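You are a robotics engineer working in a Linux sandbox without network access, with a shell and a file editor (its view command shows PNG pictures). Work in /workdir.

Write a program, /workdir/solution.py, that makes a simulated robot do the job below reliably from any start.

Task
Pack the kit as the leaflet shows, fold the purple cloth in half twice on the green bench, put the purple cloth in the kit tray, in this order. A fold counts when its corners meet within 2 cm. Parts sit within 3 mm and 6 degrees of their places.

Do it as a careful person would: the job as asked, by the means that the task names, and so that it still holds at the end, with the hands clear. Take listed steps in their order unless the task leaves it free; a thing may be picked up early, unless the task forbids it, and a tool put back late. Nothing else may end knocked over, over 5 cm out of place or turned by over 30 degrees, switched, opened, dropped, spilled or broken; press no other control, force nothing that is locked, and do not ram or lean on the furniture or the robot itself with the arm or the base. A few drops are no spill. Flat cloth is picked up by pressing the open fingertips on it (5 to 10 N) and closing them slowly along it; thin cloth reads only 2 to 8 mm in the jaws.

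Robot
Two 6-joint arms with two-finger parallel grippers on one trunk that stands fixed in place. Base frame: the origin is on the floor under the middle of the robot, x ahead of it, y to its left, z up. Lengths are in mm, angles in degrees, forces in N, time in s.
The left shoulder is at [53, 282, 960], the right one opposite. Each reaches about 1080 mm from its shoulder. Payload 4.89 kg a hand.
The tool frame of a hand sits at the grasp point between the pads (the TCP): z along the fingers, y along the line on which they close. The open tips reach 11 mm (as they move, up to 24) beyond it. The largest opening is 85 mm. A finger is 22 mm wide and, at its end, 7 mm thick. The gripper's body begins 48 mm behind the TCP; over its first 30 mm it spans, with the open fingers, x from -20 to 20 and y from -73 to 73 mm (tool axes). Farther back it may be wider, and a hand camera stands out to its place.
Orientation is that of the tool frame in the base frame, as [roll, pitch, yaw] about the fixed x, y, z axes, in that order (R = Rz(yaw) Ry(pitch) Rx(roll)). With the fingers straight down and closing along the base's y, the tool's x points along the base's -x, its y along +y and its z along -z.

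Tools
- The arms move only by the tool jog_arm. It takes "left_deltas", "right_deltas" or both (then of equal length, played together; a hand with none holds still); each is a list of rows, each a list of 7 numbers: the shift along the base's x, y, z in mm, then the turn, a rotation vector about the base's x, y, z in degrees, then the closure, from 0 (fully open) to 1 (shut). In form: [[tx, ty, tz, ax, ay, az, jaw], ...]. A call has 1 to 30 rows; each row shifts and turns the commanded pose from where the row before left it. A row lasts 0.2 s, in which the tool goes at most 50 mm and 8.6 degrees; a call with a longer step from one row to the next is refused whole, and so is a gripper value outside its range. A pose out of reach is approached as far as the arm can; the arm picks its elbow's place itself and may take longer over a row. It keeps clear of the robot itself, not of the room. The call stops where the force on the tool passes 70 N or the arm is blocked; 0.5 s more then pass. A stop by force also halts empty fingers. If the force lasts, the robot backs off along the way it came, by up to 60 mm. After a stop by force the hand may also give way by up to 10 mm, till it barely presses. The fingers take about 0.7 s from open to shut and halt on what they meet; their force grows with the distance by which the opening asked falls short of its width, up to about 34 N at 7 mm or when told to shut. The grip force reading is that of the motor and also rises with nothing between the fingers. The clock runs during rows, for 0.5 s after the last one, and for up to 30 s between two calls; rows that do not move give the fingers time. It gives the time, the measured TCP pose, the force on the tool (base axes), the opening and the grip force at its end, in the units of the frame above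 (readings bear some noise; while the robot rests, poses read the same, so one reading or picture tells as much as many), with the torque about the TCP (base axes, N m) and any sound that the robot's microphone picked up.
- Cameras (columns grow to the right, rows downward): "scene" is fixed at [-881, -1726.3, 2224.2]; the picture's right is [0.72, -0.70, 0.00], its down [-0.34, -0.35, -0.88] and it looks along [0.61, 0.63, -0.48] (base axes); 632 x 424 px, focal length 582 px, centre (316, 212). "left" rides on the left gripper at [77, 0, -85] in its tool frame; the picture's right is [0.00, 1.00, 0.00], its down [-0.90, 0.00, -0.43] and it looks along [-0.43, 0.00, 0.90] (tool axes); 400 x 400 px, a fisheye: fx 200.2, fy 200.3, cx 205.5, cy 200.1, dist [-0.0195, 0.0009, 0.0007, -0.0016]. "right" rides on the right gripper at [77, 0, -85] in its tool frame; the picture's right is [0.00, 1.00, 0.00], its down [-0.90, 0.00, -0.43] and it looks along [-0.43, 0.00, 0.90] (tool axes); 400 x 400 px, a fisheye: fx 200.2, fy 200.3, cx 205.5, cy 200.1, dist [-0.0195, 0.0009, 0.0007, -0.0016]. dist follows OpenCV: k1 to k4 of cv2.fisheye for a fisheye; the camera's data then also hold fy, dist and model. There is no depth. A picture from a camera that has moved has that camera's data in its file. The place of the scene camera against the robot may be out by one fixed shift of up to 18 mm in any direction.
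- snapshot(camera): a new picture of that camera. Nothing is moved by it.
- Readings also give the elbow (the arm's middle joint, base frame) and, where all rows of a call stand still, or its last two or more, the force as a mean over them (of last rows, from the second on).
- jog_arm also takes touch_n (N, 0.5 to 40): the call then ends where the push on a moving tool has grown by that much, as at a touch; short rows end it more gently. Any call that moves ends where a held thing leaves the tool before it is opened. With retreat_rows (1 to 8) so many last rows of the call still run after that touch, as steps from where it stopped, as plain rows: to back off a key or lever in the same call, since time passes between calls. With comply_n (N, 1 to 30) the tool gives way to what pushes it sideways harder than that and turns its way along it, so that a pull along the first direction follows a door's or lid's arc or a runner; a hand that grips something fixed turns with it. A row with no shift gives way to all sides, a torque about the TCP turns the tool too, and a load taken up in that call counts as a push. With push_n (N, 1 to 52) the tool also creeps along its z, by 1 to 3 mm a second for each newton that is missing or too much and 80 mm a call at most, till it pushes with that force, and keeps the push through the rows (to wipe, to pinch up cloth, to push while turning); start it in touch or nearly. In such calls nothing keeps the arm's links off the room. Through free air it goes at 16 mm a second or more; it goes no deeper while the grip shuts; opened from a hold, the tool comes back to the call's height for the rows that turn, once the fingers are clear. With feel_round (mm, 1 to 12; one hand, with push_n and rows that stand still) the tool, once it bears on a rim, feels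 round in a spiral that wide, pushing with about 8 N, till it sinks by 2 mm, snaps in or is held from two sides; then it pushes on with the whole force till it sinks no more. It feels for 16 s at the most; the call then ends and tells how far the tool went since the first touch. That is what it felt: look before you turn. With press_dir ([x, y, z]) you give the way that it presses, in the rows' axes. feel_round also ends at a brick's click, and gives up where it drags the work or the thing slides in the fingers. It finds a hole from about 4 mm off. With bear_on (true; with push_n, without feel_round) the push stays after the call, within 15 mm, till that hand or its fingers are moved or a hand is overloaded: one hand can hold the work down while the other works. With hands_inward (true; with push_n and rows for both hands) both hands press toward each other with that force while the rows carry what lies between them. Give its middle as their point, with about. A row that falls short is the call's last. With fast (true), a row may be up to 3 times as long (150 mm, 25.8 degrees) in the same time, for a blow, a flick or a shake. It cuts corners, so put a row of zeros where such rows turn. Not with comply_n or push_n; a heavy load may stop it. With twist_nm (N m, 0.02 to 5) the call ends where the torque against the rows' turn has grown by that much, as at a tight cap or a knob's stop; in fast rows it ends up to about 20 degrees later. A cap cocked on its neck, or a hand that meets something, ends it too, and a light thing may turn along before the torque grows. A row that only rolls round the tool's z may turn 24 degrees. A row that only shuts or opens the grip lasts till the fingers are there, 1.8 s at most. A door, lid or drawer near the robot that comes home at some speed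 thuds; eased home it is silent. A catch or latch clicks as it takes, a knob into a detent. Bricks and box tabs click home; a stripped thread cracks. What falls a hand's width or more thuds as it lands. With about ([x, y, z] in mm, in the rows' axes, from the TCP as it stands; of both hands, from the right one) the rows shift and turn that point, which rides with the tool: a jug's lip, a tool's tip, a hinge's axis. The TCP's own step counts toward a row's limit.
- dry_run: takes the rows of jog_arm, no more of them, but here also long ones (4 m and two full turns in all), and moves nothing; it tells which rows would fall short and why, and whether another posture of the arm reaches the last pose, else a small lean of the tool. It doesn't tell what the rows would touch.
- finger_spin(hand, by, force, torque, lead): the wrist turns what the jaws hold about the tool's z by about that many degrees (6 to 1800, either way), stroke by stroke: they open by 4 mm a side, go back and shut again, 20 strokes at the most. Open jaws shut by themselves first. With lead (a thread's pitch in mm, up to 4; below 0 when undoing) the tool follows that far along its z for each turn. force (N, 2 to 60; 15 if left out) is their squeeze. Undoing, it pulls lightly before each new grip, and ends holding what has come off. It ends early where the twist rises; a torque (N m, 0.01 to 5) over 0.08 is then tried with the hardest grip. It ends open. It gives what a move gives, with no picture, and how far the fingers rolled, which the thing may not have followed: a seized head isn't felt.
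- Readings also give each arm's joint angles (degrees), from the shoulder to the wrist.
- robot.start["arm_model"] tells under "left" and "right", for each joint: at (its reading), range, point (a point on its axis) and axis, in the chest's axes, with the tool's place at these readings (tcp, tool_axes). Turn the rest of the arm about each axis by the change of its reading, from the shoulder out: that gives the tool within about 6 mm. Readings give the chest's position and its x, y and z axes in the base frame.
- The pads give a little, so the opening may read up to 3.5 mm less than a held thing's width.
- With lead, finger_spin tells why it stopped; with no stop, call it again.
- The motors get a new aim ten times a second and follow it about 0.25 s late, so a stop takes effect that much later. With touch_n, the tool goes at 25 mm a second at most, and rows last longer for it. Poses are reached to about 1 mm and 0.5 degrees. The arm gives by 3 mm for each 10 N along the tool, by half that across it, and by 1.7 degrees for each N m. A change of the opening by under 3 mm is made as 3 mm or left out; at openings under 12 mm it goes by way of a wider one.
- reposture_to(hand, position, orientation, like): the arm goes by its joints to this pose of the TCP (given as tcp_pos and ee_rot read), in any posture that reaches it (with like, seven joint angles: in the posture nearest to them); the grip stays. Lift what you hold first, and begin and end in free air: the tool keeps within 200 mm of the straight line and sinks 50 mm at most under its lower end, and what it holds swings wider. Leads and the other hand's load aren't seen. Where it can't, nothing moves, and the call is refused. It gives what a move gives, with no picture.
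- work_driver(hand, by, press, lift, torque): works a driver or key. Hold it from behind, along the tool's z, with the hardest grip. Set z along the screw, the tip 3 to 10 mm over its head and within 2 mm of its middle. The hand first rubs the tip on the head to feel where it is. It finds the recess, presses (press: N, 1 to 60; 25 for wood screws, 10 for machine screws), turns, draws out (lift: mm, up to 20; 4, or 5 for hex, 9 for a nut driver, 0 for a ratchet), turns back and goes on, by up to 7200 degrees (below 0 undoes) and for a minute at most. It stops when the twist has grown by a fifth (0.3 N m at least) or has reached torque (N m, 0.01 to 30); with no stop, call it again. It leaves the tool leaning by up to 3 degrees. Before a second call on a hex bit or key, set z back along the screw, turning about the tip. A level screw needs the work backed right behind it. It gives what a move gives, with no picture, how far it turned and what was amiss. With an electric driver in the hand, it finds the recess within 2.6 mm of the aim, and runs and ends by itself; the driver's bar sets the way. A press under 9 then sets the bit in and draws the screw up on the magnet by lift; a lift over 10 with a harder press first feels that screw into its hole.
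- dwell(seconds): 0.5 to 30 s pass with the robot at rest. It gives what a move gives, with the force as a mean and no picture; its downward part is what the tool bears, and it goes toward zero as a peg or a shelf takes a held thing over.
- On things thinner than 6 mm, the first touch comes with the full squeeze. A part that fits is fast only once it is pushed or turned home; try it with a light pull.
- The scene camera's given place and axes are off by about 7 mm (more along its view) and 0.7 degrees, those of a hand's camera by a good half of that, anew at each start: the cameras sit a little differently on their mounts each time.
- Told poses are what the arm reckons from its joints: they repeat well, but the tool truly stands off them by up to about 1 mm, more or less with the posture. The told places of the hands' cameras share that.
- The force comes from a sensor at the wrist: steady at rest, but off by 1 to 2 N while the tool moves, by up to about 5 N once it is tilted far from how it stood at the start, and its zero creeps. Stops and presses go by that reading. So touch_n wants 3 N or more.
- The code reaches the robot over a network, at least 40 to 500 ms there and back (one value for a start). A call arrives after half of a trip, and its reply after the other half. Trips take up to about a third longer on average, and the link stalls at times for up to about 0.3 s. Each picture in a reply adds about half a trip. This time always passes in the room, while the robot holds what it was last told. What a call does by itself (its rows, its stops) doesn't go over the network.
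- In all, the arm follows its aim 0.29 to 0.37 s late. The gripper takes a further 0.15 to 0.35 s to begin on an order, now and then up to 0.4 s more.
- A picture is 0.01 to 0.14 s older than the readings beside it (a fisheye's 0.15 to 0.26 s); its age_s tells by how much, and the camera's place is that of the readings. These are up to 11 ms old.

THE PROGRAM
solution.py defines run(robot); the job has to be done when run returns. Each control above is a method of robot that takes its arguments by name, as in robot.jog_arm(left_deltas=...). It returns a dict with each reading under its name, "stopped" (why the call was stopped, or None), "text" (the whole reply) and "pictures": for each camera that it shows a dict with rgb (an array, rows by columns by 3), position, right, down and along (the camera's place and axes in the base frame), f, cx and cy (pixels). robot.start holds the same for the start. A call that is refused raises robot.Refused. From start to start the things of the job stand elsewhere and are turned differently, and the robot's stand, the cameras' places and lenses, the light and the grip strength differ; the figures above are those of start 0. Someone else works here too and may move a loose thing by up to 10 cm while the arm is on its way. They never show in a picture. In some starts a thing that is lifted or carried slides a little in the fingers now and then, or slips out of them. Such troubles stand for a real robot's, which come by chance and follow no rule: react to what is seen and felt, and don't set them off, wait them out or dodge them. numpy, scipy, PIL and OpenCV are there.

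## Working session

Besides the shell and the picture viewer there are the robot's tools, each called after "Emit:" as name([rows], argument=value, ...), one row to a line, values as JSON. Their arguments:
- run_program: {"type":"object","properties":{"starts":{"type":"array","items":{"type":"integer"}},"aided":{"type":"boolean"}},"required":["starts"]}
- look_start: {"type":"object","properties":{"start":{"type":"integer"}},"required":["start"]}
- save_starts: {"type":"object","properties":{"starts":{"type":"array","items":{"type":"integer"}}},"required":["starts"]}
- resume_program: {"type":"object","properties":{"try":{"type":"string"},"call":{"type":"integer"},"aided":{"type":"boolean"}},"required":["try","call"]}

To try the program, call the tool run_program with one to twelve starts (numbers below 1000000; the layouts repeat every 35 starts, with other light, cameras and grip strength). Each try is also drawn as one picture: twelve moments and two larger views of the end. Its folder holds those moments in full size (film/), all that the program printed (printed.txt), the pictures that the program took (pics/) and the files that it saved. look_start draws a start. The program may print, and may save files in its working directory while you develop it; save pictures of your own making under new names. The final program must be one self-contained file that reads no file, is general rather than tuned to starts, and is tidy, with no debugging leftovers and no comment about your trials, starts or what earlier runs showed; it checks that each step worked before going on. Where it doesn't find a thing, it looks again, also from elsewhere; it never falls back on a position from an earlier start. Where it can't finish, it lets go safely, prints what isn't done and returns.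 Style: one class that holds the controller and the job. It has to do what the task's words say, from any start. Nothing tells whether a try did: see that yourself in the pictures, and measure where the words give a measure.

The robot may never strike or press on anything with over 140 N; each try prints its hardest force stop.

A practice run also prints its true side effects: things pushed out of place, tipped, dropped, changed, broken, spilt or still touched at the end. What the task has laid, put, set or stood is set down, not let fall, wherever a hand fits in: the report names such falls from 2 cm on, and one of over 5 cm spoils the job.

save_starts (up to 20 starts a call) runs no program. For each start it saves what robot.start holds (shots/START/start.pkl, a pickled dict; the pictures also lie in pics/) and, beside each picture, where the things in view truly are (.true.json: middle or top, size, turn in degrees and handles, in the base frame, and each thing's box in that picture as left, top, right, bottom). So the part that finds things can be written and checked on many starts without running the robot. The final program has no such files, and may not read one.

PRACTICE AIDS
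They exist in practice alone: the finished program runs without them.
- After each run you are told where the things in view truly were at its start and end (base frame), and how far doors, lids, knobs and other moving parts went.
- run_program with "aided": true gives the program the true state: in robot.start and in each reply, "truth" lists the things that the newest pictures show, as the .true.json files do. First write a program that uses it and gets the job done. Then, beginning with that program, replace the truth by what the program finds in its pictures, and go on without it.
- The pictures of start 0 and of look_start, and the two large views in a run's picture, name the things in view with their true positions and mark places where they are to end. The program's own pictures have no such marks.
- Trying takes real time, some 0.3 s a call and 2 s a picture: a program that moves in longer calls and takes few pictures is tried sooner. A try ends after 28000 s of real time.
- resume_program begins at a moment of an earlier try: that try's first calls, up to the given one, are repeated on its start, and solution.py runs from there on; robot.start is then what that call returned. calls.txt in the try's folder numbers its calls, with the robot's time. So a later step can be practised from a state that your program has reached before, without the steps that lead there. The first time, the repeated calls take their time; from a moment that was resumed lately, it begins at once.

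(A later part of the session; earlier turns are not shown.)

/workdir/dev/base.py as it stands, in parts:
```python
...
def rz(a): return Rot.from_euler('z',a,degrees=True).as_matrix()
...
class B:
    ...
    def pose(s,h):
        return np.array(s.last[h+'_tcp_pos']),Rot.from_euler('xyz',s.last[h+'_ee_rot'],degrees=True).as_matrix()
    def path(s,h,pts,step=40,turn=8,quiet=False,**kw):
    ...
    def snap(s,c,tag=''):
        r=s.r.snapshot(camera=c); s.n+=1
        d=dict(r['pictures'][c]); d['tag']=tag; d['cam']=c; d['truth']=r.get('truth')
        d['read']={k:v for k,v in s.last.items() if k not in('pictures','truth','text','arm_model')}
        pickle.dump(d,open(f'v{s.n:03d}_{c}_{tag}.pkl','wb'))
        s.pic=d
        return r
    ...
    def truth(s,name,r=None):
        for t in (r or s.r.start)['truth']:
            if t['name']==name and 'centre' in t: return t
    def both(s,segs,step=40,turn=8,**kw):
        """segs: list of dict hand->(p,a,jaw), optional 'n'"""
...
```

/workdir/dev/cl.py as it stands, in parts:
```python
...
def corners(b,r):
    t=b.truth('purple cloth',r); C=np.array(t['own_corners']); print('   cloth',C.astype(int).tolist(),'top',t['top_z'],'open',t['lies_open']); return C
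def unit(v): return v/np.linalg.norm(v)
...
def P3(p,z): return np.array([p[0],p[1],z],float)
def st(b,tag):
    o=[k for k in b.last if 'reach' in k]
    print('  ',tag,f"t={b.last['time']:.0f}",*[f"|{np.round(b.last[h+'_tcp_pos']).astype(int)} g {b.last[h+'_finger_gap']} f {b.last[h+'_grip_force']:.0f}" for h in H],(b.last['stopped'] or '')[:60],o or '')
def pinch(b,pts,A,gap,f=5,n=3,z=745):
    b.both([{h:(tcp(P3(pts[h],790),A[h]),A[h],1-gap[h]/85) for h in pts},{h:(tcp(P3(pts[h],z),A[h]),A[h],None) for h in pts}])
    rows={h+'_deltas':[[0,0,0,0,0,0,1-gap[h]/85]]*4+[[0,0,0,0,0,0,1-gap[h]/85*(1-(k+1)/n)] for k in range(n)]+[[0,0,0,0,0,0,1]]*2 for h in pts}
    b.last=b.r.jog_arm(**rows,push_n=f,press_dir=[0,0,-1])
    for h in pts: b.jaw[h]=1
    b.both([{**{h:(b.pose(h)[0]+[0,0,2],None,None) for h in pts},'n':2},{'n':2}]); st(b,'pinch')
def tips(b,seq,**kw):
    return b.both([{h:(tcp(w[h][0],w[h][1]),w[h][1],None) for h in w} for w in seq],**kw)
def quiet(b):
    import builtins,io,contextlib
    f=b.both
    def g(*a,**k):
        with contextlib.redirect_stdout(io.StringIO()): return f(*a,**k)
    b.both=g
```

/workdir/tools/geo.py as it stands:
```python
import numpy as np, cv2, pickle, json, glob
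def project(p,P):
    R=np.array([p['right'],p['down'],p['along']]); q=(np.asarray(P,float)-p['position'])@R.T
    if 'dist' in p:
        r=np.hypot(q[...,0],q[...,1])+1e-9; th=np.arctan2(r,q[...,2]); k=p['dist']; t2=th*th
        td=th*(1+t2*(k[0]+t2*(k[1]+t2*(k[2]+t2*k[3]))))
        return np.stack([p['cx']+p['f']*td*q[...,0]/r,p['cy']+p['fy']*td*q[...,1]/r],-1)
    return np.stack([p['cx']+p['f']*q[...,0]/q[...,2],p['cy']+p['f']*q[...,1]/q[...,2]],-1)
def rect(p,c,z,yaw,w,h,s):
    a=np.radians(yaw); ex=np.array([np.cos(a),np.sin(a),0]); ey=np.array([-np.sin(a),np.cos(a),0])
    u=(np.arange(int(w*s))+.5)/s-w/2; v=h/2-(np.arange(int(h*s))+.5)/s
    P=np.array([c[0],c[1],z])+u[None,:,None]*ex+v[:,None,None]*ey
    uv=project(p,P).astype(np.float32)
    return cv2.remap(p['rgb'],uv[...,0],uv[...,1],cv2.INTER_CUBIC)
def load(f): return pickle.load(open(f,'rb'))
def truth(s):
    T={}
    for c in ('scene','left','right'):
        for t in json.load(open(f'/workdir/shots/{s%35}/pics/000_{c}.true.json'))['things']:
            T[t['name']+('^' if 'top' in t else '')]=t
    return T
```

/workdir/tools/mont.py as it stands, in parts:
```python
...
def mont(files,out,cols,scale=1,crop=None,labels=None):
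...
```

Emit:
run_program(starts=[21,15,16], aided=true)

```text
start 21: the program ran to its end; ended at 43 s after 21 calls; force stops 0; side effects: none; picture: runs/010_start21/film.png
truly, at the start (base frame, mm): kit tray middle [772.0, 56.0, 769.0], turned -94.0 degrees; short black spool middle [687.0, -272.0, 766.0], turned 71.0 degrees; short red spool middle [807.0, -346.0, 766.0], turned 11.0 degrees; short teal spool middle [834.0, -208.0, 766.0], turned 9.0 degrees; short purple spool middle [638.0, -180.0, 766.0], turned 80.0 degrees; short white spool middle [645.0, -344.0, 766.0], turned -116.0 degrees; yellow bead tube middle [753.0, -266.0, 768.0], turned -42.0 degrees; pink bead tube middle [795.0, -103.0, 768.0], turned -164.0 degrees; blue bead tube middle [888.0, -270.0, 768.0], turned 97.0 degrees; orange bead tube middle [848.0, -114.0, 768.0], turned 116.0 degrees; green bead tube middle [749.0, -113.0, 768.0], turned 20.0 degrees; purple cloth middle [789.0, 372.0, 741.0], its own corners [[635.0, 491.0, 741.0], [666.0, 233.0, 741.0], [929.0, 259.0, 741.0], [898.0, 516.0, 741.0]], 100% lying open; green bench top [875.0, 260.0, 740.0], turned -90.0 degrees; kit tray top [713.0, 61.0, 745.0], turned -94.0 degrees
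truly, at the end (base frame, mm): kit tray middle [772.0, 56.0, 769.0], turned -94.0 degrees; short black spool middle [687.0, -272.0, 766.0], turned 71.0 degrees; short red spool middle [807.0, -346.0, 766.0], turned 11.0 degrees; short teal spool middle [834.0, -208.0, 766.0], turned 9.0 degrees; short purple spool middle [638.0, -180.0, 766.0], turned 80.0 degrees; short white spool middle [645.0, -344.0, 766.0], turned -116.0 degrees; pink bead tube middle [795.0, -103.0, 768.0], turned -164.0 degrees; blue bead tube middle [888.0, -270.0, 768.0], turned 97.0 degrees; orange bead tube middle [848.0, -114.0, 768.0], turned 116.0 degrees; green bead tube middle [749.0, -113.0, 768.0], turned 20.0 degrees; purple cloth middle [700.0, 392.0, 743.0], its own corners [[763.0, 522.0, 750.0], [777.0, 270.0, 754.0], [742.0, 267.0, 741.0], [727.0, 524.0, 741.0]], 54% lying open; green bench top [875.0, 260.0, 740.0], turned -90.0 degrees; kit tray top [713.0, 61.0, 745.0], turned -94.0 degrees
   pinch t=22 |[653 470 766] g 2.0 f 30 |[681 258 767] g 2.0 f 30  
   drag t=26 |[535 494 825] g 2.0 f 30 |[536 281 824] g 2.0 f 30  
   cloth [[534, 514, 800], [531, 260, 800], [749, 264, 741], [738, 524, 741]] top 812.0 open 0.88
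   mid t=29 |[646 497 858] g 2.0 f 30 |[656 279 859] g 2.0 f 29  
   cloth [[645, 517, 833], [649, 264, 832], [742, 266, 741], [730, 526, 741]] top 848.0 open 0.5
   end t=33 |[728 501 773] g 2.0 f 30 |[738 281 772] g 1.6 f 30  
   cloth [[727, 521, 748], [732, 269, 744], [741, 266, 741], [725, 524, 741]] top 763.0 open 0.44
   cloth [[723, 516, 769], [741, 278, 766], [742, 267, 741], [727, 524, 741]] top 770.0 open 0.49
   cloth [[763, 522, 750], [777, 270, 754], [742, 267, 741], [727, 524, 741]] top 755.0 open 0.54

start 15: the program ran to its end; ended at 41 s after 21 calls; force stops 0; side effects: none; picture: runs/010_start15/film.png
truly, at the start (base frame, mm): kit tray middle [786.0, 93.0, 769.0], turned -96.0 degrees; short black spool middle [821.0, -85.0, 766.0], turned -88.0 degrees; short red spool middle [838.0, -143.0, 766.0], turned -128.0 degrees; short teal spool middle [864.0, -218.0, 766.0], turned -126.0 degrees; short purple spool middle [752.0, -92.0, 766.0], turned 22.0 degrees; short white spool middle [763.0, -200.0, 766.0], turned -75.0 degrees; yellow bead tube middle [888.0, -75.0, 768.0], turned -151.0 degrees; pink bead tube middle [704.0, -178.0, 768.0], turned 28.0 degrees; blue bead tube middle [669.0, -292.0, 768.0], turned 60.0 degrees; orange bead tube middle [683.0, -82.0, 768.0], turned 161.0 degrees; green bead tube middle [795.0, -254.0, 768.0], turned 145.0 degrees; purple cloth middle [808.0, 392.0, 741.0], its own corners [[674.0, 534.0, 741.0], [666.0, 274.0, 741.0], [929.0, 259.0, 741.0], [938.0, 517.0, 741.0]], 100% lying open; green bench top [875.0, 310.0, 740.0], turned -90.0 degrees; kit tray top [727.0, 99.0, 745.0], turned -96.0 degrees; class kit leaflet middle [1053.0, -50.0, 873.0], turned -90.0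 degrees
truly, at the end (base frame, mm): kit tray middle [786.0, 93.0, 769.0], turned -96.0 degrees; short black spool middle [821.0, -85.0, 766.0], turned -88.0 degrees; short red spool middle [838.0, -143.0, 766.0], turned -128.0 degrees; short teal spool middle [864.0, -218.0, 766.0], turned -126.0 degrees; short purple spool middle [752.0, -92.0, 766.0], turned 22.0 degrees; short white spool middle [763.0, -200.0, 766.0], turned -75.0 degrees; yellow bead tube middle [888.0, -75.0, 768.0], turned -151.0 degrees; pink bead tube middle [704.0, -178.0, 768.0], turned 28.0 degrees; orange bead tube middle [683.0, -82.0, 768.0], turned 161.0 degrees; green bead tube middle [795.0, -254.0, 768.0], turned 145.0 degrees; purple cloth middle [698.0, 322.0, 746.0], its own corners [[576.0, 352.0, 742.0], [738.0, 215.0, 765.0], [765.0, 209.0, 741.0], [765.0, 460.0, 741.0]], 54% lying open; green bench top [875.0, 310.0, 740.0], turned -90.0 degrees; kit tray top [727.0, 99.0, 745.0], turned -96.0 degrees
   pinch t=20 |[680 512 768] g 0.0 f 0 |[674 297 766] g 2.1 f 6  
   drag t=24 |[535 496 825] g 0.0 f 0 |[536 280 825] g 2.1 f 6  
   cloth [[552, 466, 672], [533, 262, 818], [756, 209, 741], [778, 465, 741]] top 818.0 open 0.92
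   mid t=28 |[686 465 858] g 0.0 f 0 |[663 246 859] g 2.1 f 7  
   cloth [[585, 378, 679], [658, 231, 848], [757, 209, 741], [765, 467, 741]] top 848.0 open 0.62
   end t=31 |[768 445 772] g 0.0 f 0 |[746 226 773] g 2.1 f 6  
   cloth [[577, 353, 742], [740, 212, 762], [764, 209, 741], [765, 460, 741]] top 773.0 open 0.54
   cloth [[576, 352, 742], [729, 217, 757], [765, 209, 741], [765, 460, 741]] top 770.0 open 0.54
   cloth [[576, 352, 742], [738, 215, 765], [765, 209, 741], [765, 460, 741]] top 770.0 open 0.54

start 16: the program ran to its end; ended at 25 s after 20 calls; force stops 0; side effects: none; picture: runs/010_start16/film.png
truly, at the start (base frame, mm): kit tray middle [771.0, 57.0, 769.0], turned -93.0 degrees; short black spool middle [679.0, -389.0, 766.0], turned -165.0 degrees; short red spool middle [847.0, -363.0, 766.0], turned -14.0 degrees; short teal spool middle [888.0, -219.0, 766.0], turned 130.0 degrees; short purple spool middle [709.0, -250.0, 766.0], turned -6.0 degrees; short white spool middle [763.0, -189.0, 766.0], turned 174.0 degrees; yellow bead tube middle [875.0, -96.0, 768.0], turned 176.0 degrees; pink bead tube middle [765.0, -124.0, 768.0], turned -41.0 degrees; blue bead tube middle [656.0, -328.0, 768.0], turned 0.0 degrees; orange bead tube middle [819.0, -274.0, 768.0], turned 81.0 degrees; green bead tube middle [653.0, -129.0, 768.0], turned 29.0 degrees; purple cloth middle [777.0, 360.0, 741.0], its own corners [[657.0, 514.0, 741.0], [624.0, 256.0, 741.0], [884.0, 216.0, 741.0], [917.0, 471.0, 741.0]], 100% lying open; green bench top [875.0, 260.0, 740.0], turned -90.0 degrees; kit tray top [712.0, 60.0, 745.0], turned -93.0 degrees; class kit leaflet middle [1053.0, -100.0, 873.0], turned -90.0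 degrees
truly, at the end (base frame, mm): kit tray middle [771.0, 57.0, 769.0], turned -93.0 degrees; short black spool middle [679.0, -389.0, 766.0], turned -165.0 degrees; short red spool middle [847.0, -363.0, 766.0], turned -14.0 degrees; short teal spool middle [888.0, -219.0, 766.0], turned 130.0 degrees; short purple spool middle [709.0, -250.0, 766.0], turned -6.0 degrees; short white spool middle [763.0, -189.0, 766.0], turned 174.0 degrees; yellow bead tube middle [875.0, -96.0, 768.0], turned 176.0 degrees; pink bead tube middle [765.0, -124.0, 768.0], turned -41.0 degrees; blue bead tube middle [656.0, -328.0, 768.0], turned 0.0 degrees; orange bead tube middle [819.0, -274.0, 768.0], turned 81.0 degrees; green bead tube middle [653.0, -129.0, 768.0], turned 29.0 degrees; purple cloth middle [777.0, 360.0, 741.0], its own corners [[657.0, 514.0, 741.0], [624.0, 256.0, 741.0], [884.0, 216.0, 741.0], [917.0, 471.0, 741.0]], 100% lying open; green bench top [875.0, 260.0, 740.0], turned -90.0 degrees; kit tray top [712.0, 60.0, 745.0], turned -93.0 degrees
   pinch t=11 |[669 496 771] g 0.0 f 31 |[646 269 773] g 0.0 f 34  
   drag t=12 |[663 497 781] g 0.0 f 31 |[646 269 773] g 0.0 f 34  ['right hand out of reach, approached as far as the arm can']
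   cloth [[657, 514, 741], [624, 256, 741], [884, 216, 741], [917, 471, 741]] top 745.0 open 1.0
   mid t=16 |[830 474 858] g 0.0 f 32 |[791 247 859] g 0.0 f 35  
   cloth [[657, 514, 741], [624, 256, 741], [884, 216, 741], [917, 471, 741]] top 745.0 open 1.0
   end t=18 |[900 462 808] g 0.0 f 32 |[854 235 818] g 0.0 f 34  ['right hand out of reach, approached as far as the arm can']
   cloth [[657, 514, 741], [624, 256, 741], [884, 216, 741], [917, 471, 741]] top 745.0 open 1.0
   cloth [[657, 514, 741], [624, 256, 741], [884, 216, 741], [917, 471, 741]] top 745.0 open 1.0
   cloth [[657, 514, 741], [624, 256, 741], [884, 216, 741], [917, 471, 741]] top 745.0 open 1.0
```

```bash
cd /workdir; python3 - <<'E'
import sys; sys.path[:0]=['tools','dev']
from geo import *; from mont import mont
fs=[glob.glob(f'runs/010_start{s}/v{n:03d}*')[0] for s in (21,15,16) for n in (4,6,7,8,9)]
mont([load(f)['rgb'] for f in fs],'tmp/a.png',5,1,labels=[f[9:-4] for f in fs])
E
```

```text
(no output)
```

View /workdir/tmp/a.png

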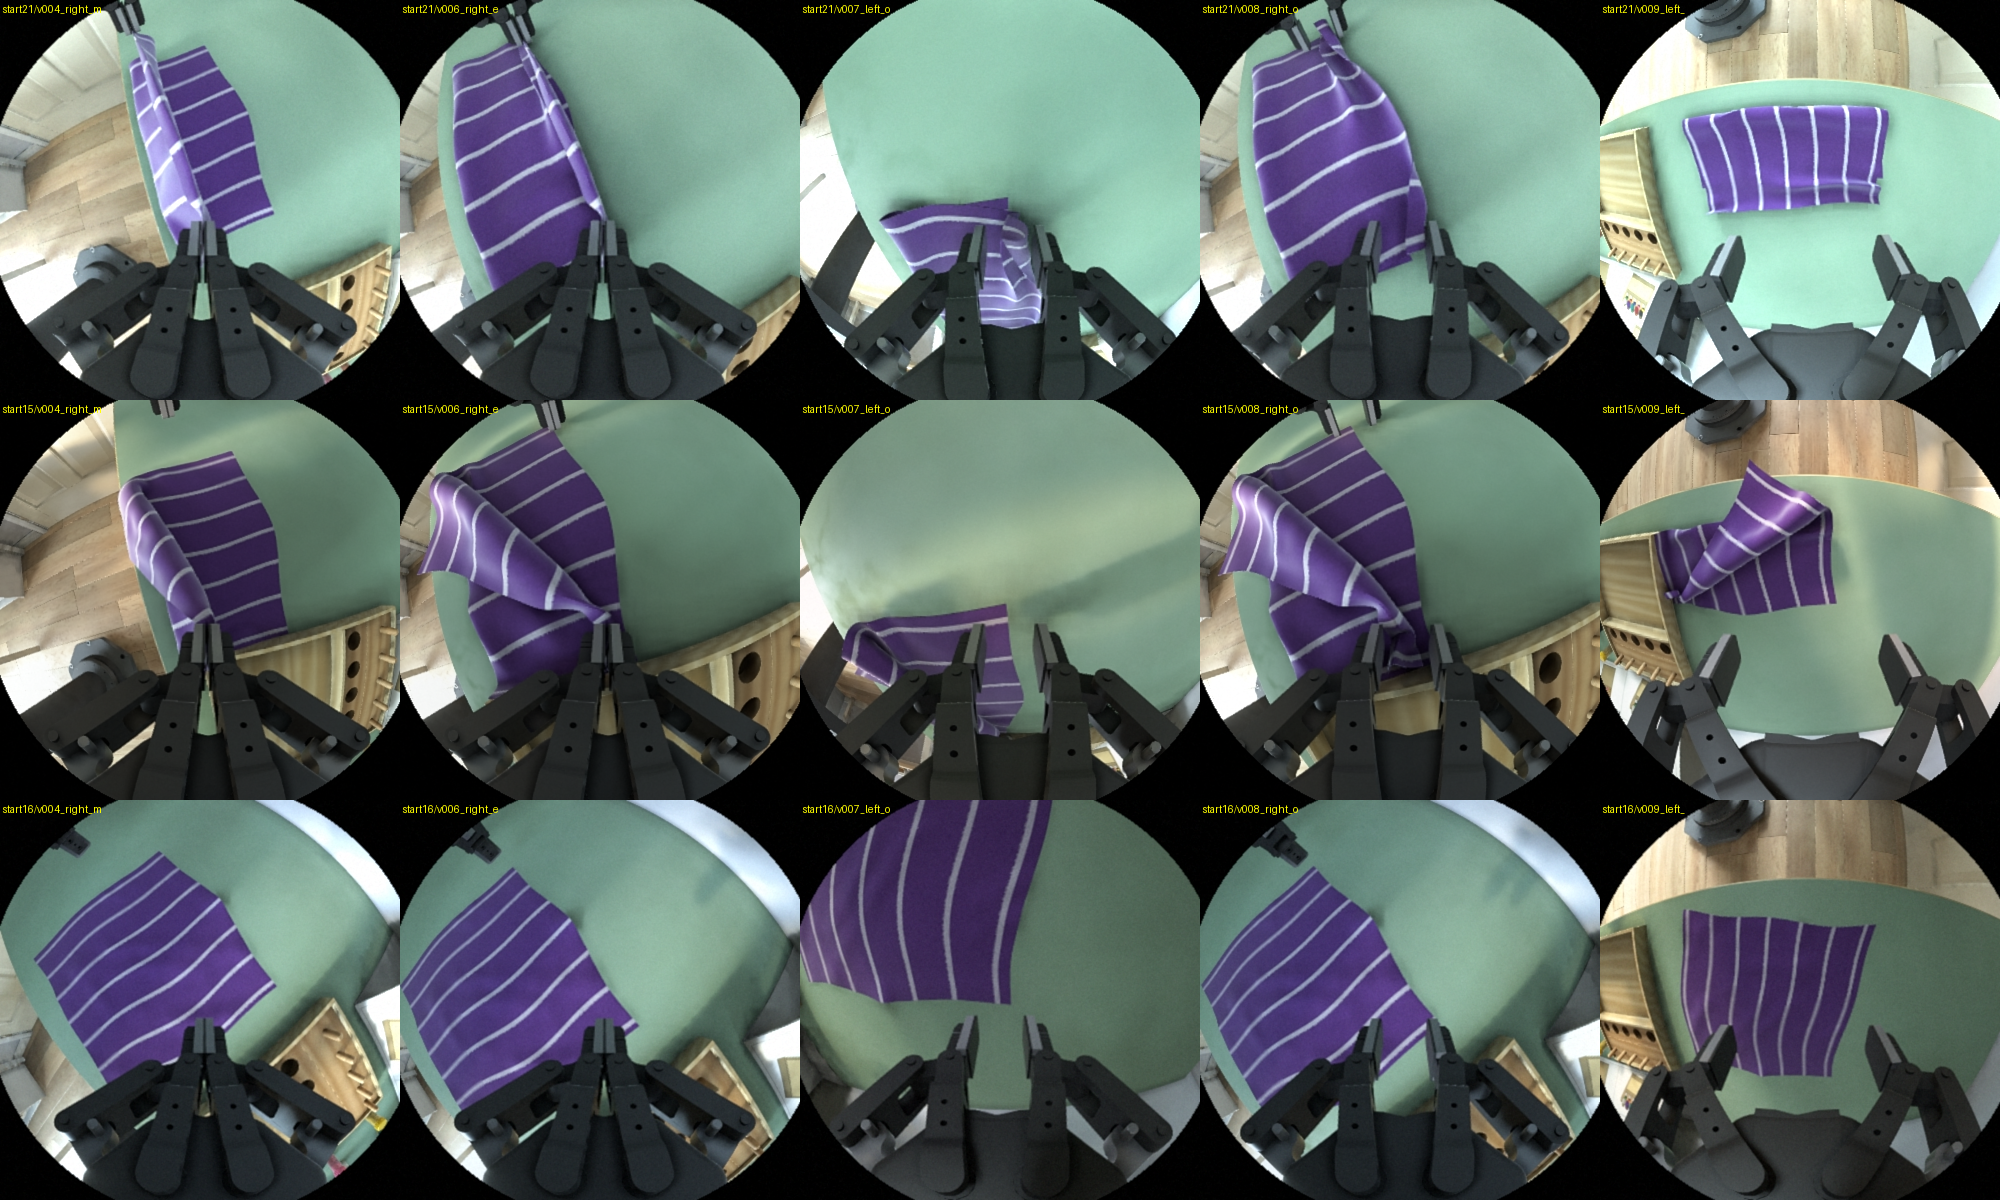

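```bash
cd /workdir; python3 - <<'E'
s=open('dev/cl.py').read()
a=s.index('    rows={h+'); e=s.index('def tips')
s=s[:a]+'''    rows={h+'_deltas':[[0,0,0,0,0,0,1-gap[h]/85]]*4+[[0,0,0,0,0,0,1-(gap[h]+(7-gap[h])*(k+1)/n)/85] for k in range(n)] for h in pts}
    b.last=b.r.jog_arm(**rows,push_n=f,press_dir=[0,0,-1]); st(b,'half')
    for h in pts: b.jaw[h]=1
    b.last=b.r.jog_arm(**{h+'_deltas':[[0,0,0,0,0,0,1],[0,0,1.5,0,0,0,1],[0,0,0,0,0,0,1],[0,0,0,0,0,0,1]] for h in pts}); st(b,'pinch')
'''+s[e:]
open('dev/cl.py','w').write(s)
E
cat > dev/c6.py <<'E'
def fold1(b,sw):
    C=np.array(b.truth('purple cloth')['own_corners'])[:,:2]
    a,s,g=16,18,40
    A={'left':np.array([-90,10,0.]),'right':np.array([85,12,-180.])}
    b.both([{'left':([650,540,900],A['left'],None),'right':([620,200,920],A['right'],None)}])
    NL,NR,FR,FL=C
    pts={'left':NL+a*unit(FL-NL)+s*unit(NR-NL),'right':NR+a*unit(FR-NR)+s*unit(NL-NR)}
    pinch(b,pts,A,{h:g for h in H})
    W=np.linalg.norm(pts['left']-pts['right'])
    y={'right':285,'left':285+W}; xc=640
    tips(b,[{h:(P3(pts[h]-[10,0],765),A[h]) for h in H},{h:([xc-85,y[h],800],A[h]) for h in H}],step=15); st(b,'drag')
    C=corners(b,b.snap('right','d'))[:,:2]
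    far={'left':C[3]+[-8,-s],'right':C[2]+[-8,s]}
    A2={'left':A['left'],'right':np.array([75,28,-180.])}
    seq=[]
    for t in np.linspace(.3,1,8):
        w={}
        for h in H:
            xc=far[h][0]-130; R=96
            w[h]=([xc-R*np.cos(np.pi*t),y[h]+(far[h][1]-y[h])*t,747+.8*R*np.sin(np.pi*t)],A[h]+(A2[h]-A[h])*min(1,t*1.3))
        seq.append(w)
    tips(b,seq,step=15); st(b,'end')
    b.both([{**{h:(None,None,1-30/85) for h in H},'n':2}])
    b.both([{h:(b.pose(h)[0]+sw[0],None,None) for h in H},{h:(b.pose(h)[0]+sw[1],None,None) for h in H}],step=15)
    b.both([{'left':([720,420,900],(0,0,0),0),'right':([600,-100,950],None,None)}]); return corners(b,b.snap('left','f1'))
def fold2(b,C,sw,a=16,g=40):
    C=C[:,:2]; L=(C[0]+C[3])/2; R=(C[1]+C[2])/2; d=unit(R-L); n=np.array([d[1],-d[0]])
    p0=L+n*62+d*a; p1=R+n*62; A={'left':np.array([np.degrees(np.arctan2(-n[1],-n[0])),0,0.])}
    pinch(b,{'left':p0},A,{'left':g},z=748); b.snap('left','p2')
    c=p1-d*130; Rr=130-a-g/2
    seq=[{'left':(P3(c-d*(Rr+(130-a-Rr)*(1-t)**3)*np.cos(np.pi*t),752+.8*Rr*np.sin(np.pi*t)),A['left'])} for t in np.linspace(.1,1,10)]
    tips(b,seq[:5],step=15); st(b,'mid'); corners(b,b.snap('left','m2'))
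    tips(b,seq[5:],step=15); st(b,'end'); b.snap('left','e2')
    b.both([{'left':(None,None,1-30/85),'n':2}]); p=b.pose('left')[0]
    b.both([{'left':(p+P3(d*sw[0][0],sw[0][2]),None,None)},{'left':(p+P3(d*sw[1][0],sw[1][2]),None,None)}],step=15)
    b.both([{'left':([720,350,880],(0,0,0),0)}]); return corners(b,b.snap('left','f2'))
def carry(b,C,a=18,g=44):
    t=b.truth('kit tray'); c=np.array(t['centre'][:2])+rz(t['yaw'])[:2,:2]@[0,-59]
    q=C[:,:2].mean(0); p0=q+[-62,a]; A={'left':np.zeros(3)}
    pinch(b,{'left':p0},A,{'left':g},z=752); b.snap('left','p3')
    tips(b,[{'left':(P3(p0+[0,10],800),A['left'])},{'left':(P3(p0+[0,0],905),A['left'])}],step=15); st(b,'up'); corners(b,b.snap('left','u3')); b.snap('scene')
    tips(b,[{'left':(P3(c+[0,75],905),A['left'])},{'left':(P3(c+[0,75],850),A['left'])},{'left':(P3(c+[0,-30],757),A['left'])}],step=15); st(b,'laid'); corners(b,b.snap('left','l3'))
    b.both([{'left':(None,None,1-30/85),'n':2}]); p=b.pose('left')[0]
    b.both([{'left':(p+[0,-20,15],None,None)},{'left':(p+[0,-30,50],None,None)}],step=15)
    b.both([{'left':(P3(c+[30,0],880),(0,0,0),0)}]); return corners(b,b.snap('left','f3'))
def run(robot):
    b=B(robot); quiet(b)
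    key=int(b.truth('kit tray')['centre'][0])
    sw={772:([8,0,22],[15,0,45]),786:([25,0,8],[45,0,25]),771:([20,0,15],[30,0,45])}[key]
    C=fold1(b,sw); C=fold2(b,C,sw); carry(b,C)
E
cat dev/base.py dev/cl.py dev/c6.py > solution.py
```

```text
(no output)
```

Emit:
run_program(starts=[21,15,16], aided=true)

```text
start 21: the program ran to its end; ended at 80 s after 37 calls; force stops 0; side effects: none; picture: runs/011_start21/film.png
truly, at the start (base frame, mm): kit tray middle [772.0, 56.0, 769.0], turned -94.0 degrees; short black spool middle [687.0, -272.0, 766.0], turned 71.0 degrees; short red spool middle [807.0, -346.0, 766.0], turned 11.0 degrees; short teal spool middle [834.0, -208.0, 766.0], turned 9.0 degrees; short purple spool middle [638.0, -180.0, 766.0], turned 80.0 degrees; short white spool middle [645.0, -344.0, 766.0], turned -116.0 degrees; yellow bead tube middle [753.0, -266.0, 768.0], turned -42.0 degrees; pink bead tube middle [795.0, -103.0, 768.0], turned -164.0 degrees; blue bead tube middle [888.0, -270.0, 768.0], turned 97.0 degrees; orange bead tube middle [848.0, -114.0, 768.0], turned 116.0 degrees; green bead tube middle [749.0, -113.0, 768.0], turned 20.0 degrees; purple cloth middle [789.0, 372.0, 741.0], its own corners [[635.0, 491.0, 741.0], [666.0, 233.0, 741.0], [929.0, 259.0, 741.0], [898.0, 516.0, 741.0]], 100% lying open; green bench top [875.0, 260.0, 740.0], turned -90.0 degrees; kit tray top [713.0, 61.0, 745.0], turned -94.0 degrees
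truly, at the end (base frame, mm): kit tray middle [772.0, 56.0, 769.0], turned -94.0 degrees; short black spool middle [687.0, -272.0, 766.0], turned 71.0 degrees; short red spool middle [807.0, -346.0, 766.0], turned 11.0 degrees; short teal spool middle [834.0, -208.0, 766.0], turned 9.0 degrees; short purple spool middle [638.0, -180.0, 766.0], turned 80.0 degrees; short white spool middle [645.0, -344.0, 766.0], turned -116.0 degrees; yellow bead tube middle [753.0, -266.0, 768.0], turned -42.0 degrees; pink bead tube middle [795.0, -103.0, 768.0], turned -164.0 degrees; blue bead tube middle [888.0, -270.0, 768.0], turned 97.0 degrees; orange bead tube middle [848.0, -114.0, 768.0], turned 116.0 degrees; green bead tube middle [749.0, -113.0, 768.0], turned 20.0 degrees; purple cloth middle [715.0, 91.0, 756.0], its own corners [[791.0, 70.0, 746.0], [719.0, 211.0, 744.0], [762.0, 164.0, 757.0], [754.0, 29.0, 746.0]], 32% lying open; green bench top [875.0, 260.0, 740.0], turned -90.0 degrees; kit tray top [713.0, 61.0, 745.0], turned -94.0 degrees; class kit leaflet middle [1053.0, -100.0, 873.0], turned -90.0 degrees
   half t=15 |[653 470 766] g 4.7 f 1 |[680 258 767] g 5.1 f 1  
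   pinch t=18 |[654 470 766] g 2.0 f 30 |[680 258 766] g 2.0 f 30  
   drag t=21 |[554 504 825] g 2.0 f 30 |[554 291 825] g 2.0 f 30  
   cloth [[553, 523, 800], [550, 269, 801], [765, 273, 741], [757, 533, 741]] top 812.0 open 0.87
   end t=25 |[715 510 773] g 2.0 f 30 |[723 289 773] g 1.6 f 30  
   cloth [[710, 525, 753], [711, 276, 744], [761, 271, 741], [771, 526, 741]] top 764.0 open 0.5
   half t=40 |[678 510 765] g 5.9 f 2 |[ 601 -100  951] g 29.6 f 0  
   pinch t=42 |[679 509 766] g 2.7 f 29 |[ 601 -100  950] g 29.6 f 0  
   mid t=46 |[677 405 850] g 2.3 f 29 |[ 601 -100  950] g 29.6 f 0  
   cloth [[773, 434, 838], [759, 299, 755], [759, 295, 741], [703, 441, 794]] top 848.0 open 0.29
   end t=50 |[674 310 777] g 2.3 f 29 |[ 601 -100  950] g 30.0 f 0  
   cloth [[754, 352, 753], [771, 300, 746], [759, 295, 741], [727, 352, 745]] top 770.0 open 0.22
   half t=61 |[691 343 767] g 5.9 f 2 |[ 600 -100  951] g 29.6 f 0  
   pinch t=63 |[691 342 767] g 2.0 f 29 |[ 600 -100  951] g 29.6 f 0  
   up t=66 |[691 343 928] g 2.0 f 30 |[ 601 -100  950] g 29.6 f 0  
   cloth [[772, 338, 864], [673, 316, 750], [738, 347, 762], [733, 339, 902]] top 923.0 open 0.15
   laid t=74 |[713  31 780] g 2.0 f 30 |[ 600 -100  950] g 29.6 f 0  
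   cloth [[791, 70, 746], [721, 211, 744], [762, 164, 757], [754, 29, 746]] top 788.0 open 0.29
   cloth [[791, 70, 746], [719, 211, 744], [762, 164, 757], [754, 29, 746]] top 786.0 open 0.32

start 15: the program ran to its end; ended at 87 s after 38 calls; force stops 0; side effects: none; picture: runs/011_start15/film.png
truly, at the start (base frame, mm): kit tray middle [786.0, 93.0, 769.0], turned -96.0 degrees; short black spool middle [821.0, -85.0, 766.0], turned -88.0 degrees; short red spool middle [838.0, -143.0, 766.0], turned -128.0 degrees; short teal spool middle [864.0, -218.0, 766.0], turned -126.0 degrees; short purple spool middle [752.0, -92.0, 766.0], turned 22.0 degrees; short white spool middle [763.0, -200.0, 766.0], turned -75.0 degrees; yellow bead tube middle [888.0, -75.0, 768.0], turned -151.0 degrees; pink bead tube middle [704.0, -178.0, 768.0], turned 28.0 degrees; blue bead tube middle [669.0, -292.0, 768.0], turned 60.0 degrees; orange bead tube middle [683.0, -82.0, 768.0], turned 161.0 degrees; green bead tube middle [795.0, -254.0, 768.0], turned 145.0 degrees; purple cloth middle [808.0, 392.0, 741.0], its own corners [[674.0, 534.0, 741.0], [666.0, 274.0, 741.0], [929.0, 259.0, 741.0], [938.0, 517.0, 741.0]], 100% lying open; green bench top [875.0, 310.0, 740.0], turned -90.0 degrees; kit tray top [727.0, 99.0, 745.0], turned -96.0 degrees; class kit leaflet middle [1053.0, -50.0, 873.0], turned -90.0 degrees
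truly, at the end (base frame, mm): kit tray middle [786.0, 93.0, 769.0], turned -96.0 degrees; short black spool middle [821.0, -85.0, 766.0], turned -88.0 degrees; short red spool middle [838.0, -143.0, 766.0], turned -128.0 degrees; short teal spool middle [864.0, -218.0, 766.0], turned -126.0 degrees; short purple spool middle [752.0, -92.0, 766.0], turned 22.0 degrees; short white spool middle [763.0, -200.0, 766.0], turned -75.0 degrees; yellow bead tube middle [888.0, -75.0, 768.0], turned -151.0 degrees; pink bead tube middle [704.0, -178.0, 768.0], turned 28.0 degrees; blue bead tube middle [669.0, -292.0, 768.0], turned 60.0 degrees; orange bead tube middle [683.0, -82.0, 768.0], turned 161.0 degrees; green bead tube middle [795.0, -254.0, 768.0], turned 145.0 degrees; purple cloth middle [709.0, 396.0, 743.0], its own corners [[774.0, 526.0, 751.0], [762.0, 272.0, 755.0], [769.0, 271.0, 741.0], [760.0, 530.0, 741.0]], 51% lying open; green bench top [875.0, 310.0, 740.0], turned -90.0 degrees; kit tray top [727.0, 99.0, 745.0], turned -96.0 degrees; class kit leaflet middle [1053.0, -50.0, 873.0], turned -90.0 degrees
   half t=15 |[689 511 766] g 6.6 f 0 |[684 297 766] g 4.9 f 5  
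   pinch t=22 |[689 511 766] g 2.1 f 26 |[684 297 766] g 4.5 f 3  
   drag t=25 |[554 503 824] g 2.1 f 26 |[555 290 824] g 1.8 f 31  
   cloth [[553, 526, 799], [551, 268, 797], [770, 271, 741], [758, 530, 741]] top 810.0 open 0.89
   end t=29 |[716 507 772] g 2.1 f 25 |[728 287 773] g 1.8 f 30  
   cloth [[775, 525, 750], [762, 272, 755], [769, 271, 741], [760, 529, 741]] top 757.0 open 0.51
   half t=43 |[706 512 766] g 6.3 f 0 |[ 599 -100  950] g 29.7 f 0  
   pinch t=49 |[706 511 767] g 0.0 f 16 |[ 599 -100  950] g 29.7 f 0  
   mid t=53 |[704 402 851] g 0.0 f 15 |[ 599 -100  950] g 29.7 f 0  
   cloth [[774, 526, 751], [762, 272, 755], [769, 271, 741], [760, 530, 741]] top 757.0 open 0.51
   end t=56 |[703 308 776] g 0.0 f 16 |[ 599 -100  950] g 29.7 f 0  
   cloth [[774, 526, 751], [762, 272, 755], [769, 271, 741], [760, 530, 741]] top 757.0 open 0.51
   half t=67 |[704 418 769] g 6.3 f 0 |[ 600 -100  950] g 29.7 f 0  
   pinch t=69 |[704 418 770] g 0.0 f 23 |[ 600 -100  950] g 29.7 f 0  
   up t=72 |[704 418 929] g 0.0 f 23 |[ 600 -100  950] g 29.7 f 0  
   cloth [[774, 526, 751], [762, 272, 755], [769, 271, 741], [760, 530, 741]] top 757.0 open 0.51
   laid t=81 |[729  69 780] g 0.0 f 23 |[ 600 -100  950] g 29.7 f 0  
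   cloth [[774, 526, 751], [762, 272, 755], [769, 271, 741], [760, 530, 741]] top 757.0 open 0.51
   cloth [[774, 526, 751], [762, 272, 755], [769, 271, 741], [760, 530, 741]] top 757.0 open 0.51

start 16: the program ran to its end; ended at 77 s after 37 calls; force stops 0; side effects: none; picture: runs/011_start16/film.png
truly, at the start (base frame, mm): kit tray middle [771.0, 57.0, 769.0], turned -93.0 degrees; short black spool middle [679.0, -389.0, 766.0], turned -165.0 degrees; short red spool middle [847.0, -363.0, 766.0], turned -14.0 degrees; short teal spool middle [888.0, -219.0, 766.0], turned 130.0 degrees; short purple spool middle [709.0, -250.0, 766.0], turned -6.0 degrees; short white spool middle [763.0, -189.0, 766.0], turned 174.0 degrees; yellow bead tube middle [875.0, -96.0, 768.0], turned 176.0 degrees; pink bead tube middle [765.0, -124.0, 768.0], turned -41.0 degrees; blue bead tube middle [656.0, -328.0, 768.0], turned 0.0 degrees; orange bead tube middle [819.0, -274.0, 768.0], turned 81.0 degrees; green bead tube middle [653.0, -129.0, 768.0], turned 29.0 degrees; purple cloth middle [777.0, 360.0, 741.0], its own corners [[657.0, 514.0, 741.0], [624.0, 256.0, 741.0], [884.0, 216.0, 741.0], [917.0, 471.0, 741.0]], 100% lying open; green bench top [875.0, 260.0, 740.0], turned -90.0 degrees; kit tray top [712.0, 60.0, 745.0], turned -93.0 degrees; class kit leaflet middle [1053.0, -100.0, 873.0], turned -90.0 degrees
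truly, at the end (base frame, mm): kit tray middle [771.0, 57.0, 769.0], turned -93.0 degrees; short black spool middle [679.0, -389.0, 766.0], turned -165.0 degrees; short red spool middle [847.0, -363.0, 766.0], turned -14.0 degrees; short teal spool middle [888.0, -219.0, 766.0], turned 130.0 degrees; short purple spool middle [709.0, -250.0, 766.0], turned -6.0 degrees; short white spool middle [763.0, -189.0, 766.0], turned 174.0 degrees; yellow bead tube middle [875.0, -96.0, 768.0], turned 176.0 degrees; pink bead tube middle [765.0, -124.0, 768.0], turned -41.0 degrees; blue bead tube middle [656.0, -328.0, 768.0], turned 0.0 degrees; orange bead tube middle [819.0, -274.0, 768.0], turned 81.0 degrees; green bead tube middle [653.0, -129.0, 768.0], turned 29.0 degrees; purple cloth middle [720.0, 109.0, 762.0], its own corners [[714.0, 75.0, 747.0], [714.0, 202.0, 746.0], [742.0, 177.0, 741.0], [742.0, 65.0, 763.0]], 36% lying open; green bench top [875.0, 260.0, 740.0], turned -90.0 degrees; kit tray top [712.0, 60.0, 745.0], turned -93.0 degrees; class kit leaflet middle [1053.0, -100.0, 873.0], turned -90.0 degrees
   half t=18 |[671 489 767] g 6.5 f 0 |[643 278 767] g 7.1 f 1  
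   pinch t=20 |[671 489 767] g 2.0 f 40 |[643 277 767] g 1.7 f 32  
   drag t=23 |[554 504 824] g 2.0 f 40 |[555 291 825] g 1.7 f 32  
   cloth [[552, 528, 798], [554, 278, 808], [754, 253, 741], [762, 510, 741]] top 812.0 open 0.88
   end t=27 |[720 488 772] g 2.0 f 40 |[711 269 773] g 1.7 f 32  
   cloth [[713, 509, 742], [722, 259, 761], [758, 251, 741], [755, 509, 741]] top 764.0 open 0.51
   half t=39 |[674 492 766] g 8.5 f 6 |[ 600 -100  950] g 29.6 f 0  
   pinch t=45 |[673 492 766] g 8.5 f 6 |[ 600 -100  950] g 29.6 f 0  
   mid t=49 |[675 383 850] g 8.5 f 5 |[ 600 -100  950] g 29.6 f 0  
   cloth [[707, 335, 784], [738, 271, 752], [756, 267, 741], [679, 421, 751]] top 848.0 open 0.35
   end t=51 |[677 290 776] g 8.5 f 5 |[ 600 -100  950] g 29.6 f 0  
   cloth [[710, 272, 756], [739, 270, 753], [756, 267, 741], [697, 370, 752]] top 776.0 open 0.27
   half t=62 |[663 312 767] g 6.8 f 2 |[ 600 -100  950] g 29.6 f 0  
   pinch t=64 |[663 313 767] g 2.0 f 34 |[ 600 -100  950] g 29.6 f 0  
   up t=67 |[663 313 928] g 1.7 f 34 |[ 600 -100  950] g 29.6 f 0  
   cloth [[656, 275, 781], [711, 267, 750], [730, 262, 741], [668, 333, 889]] top 925.0 open 0.18
   laid t=73 |[713  30 781] g 1.7 f 34 |[ 600 -100  950] g 29.6 f 0  
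   cloth [[714, 77, 746], [715, 202, 746], [738, 177, 741], [745, 78, 767]] top 784.0 open 0.35
   cloth [[714, 75, 747], [714, 202, 746], [742, 177, 741], [742, 65, 763]] top 783.0 open 0.36
```

```bash
cd /workdir; python3 - <<'E'
import sys; sys.path[:0]=['tools','dev']
from geo import *; from mont import mont
fs=[glob.glob(f'runs/011_start{s}/v*left_{n}.pkl')[0] for s in (21,15,16) for n in ('f1','m2','f2','u3','f3')]
mont([load(f)['rgb'] for f in fs],'tmp/a.png',5,1,labels=[f[9:-4] for f in fs])
E
```

```text
(no output)
```

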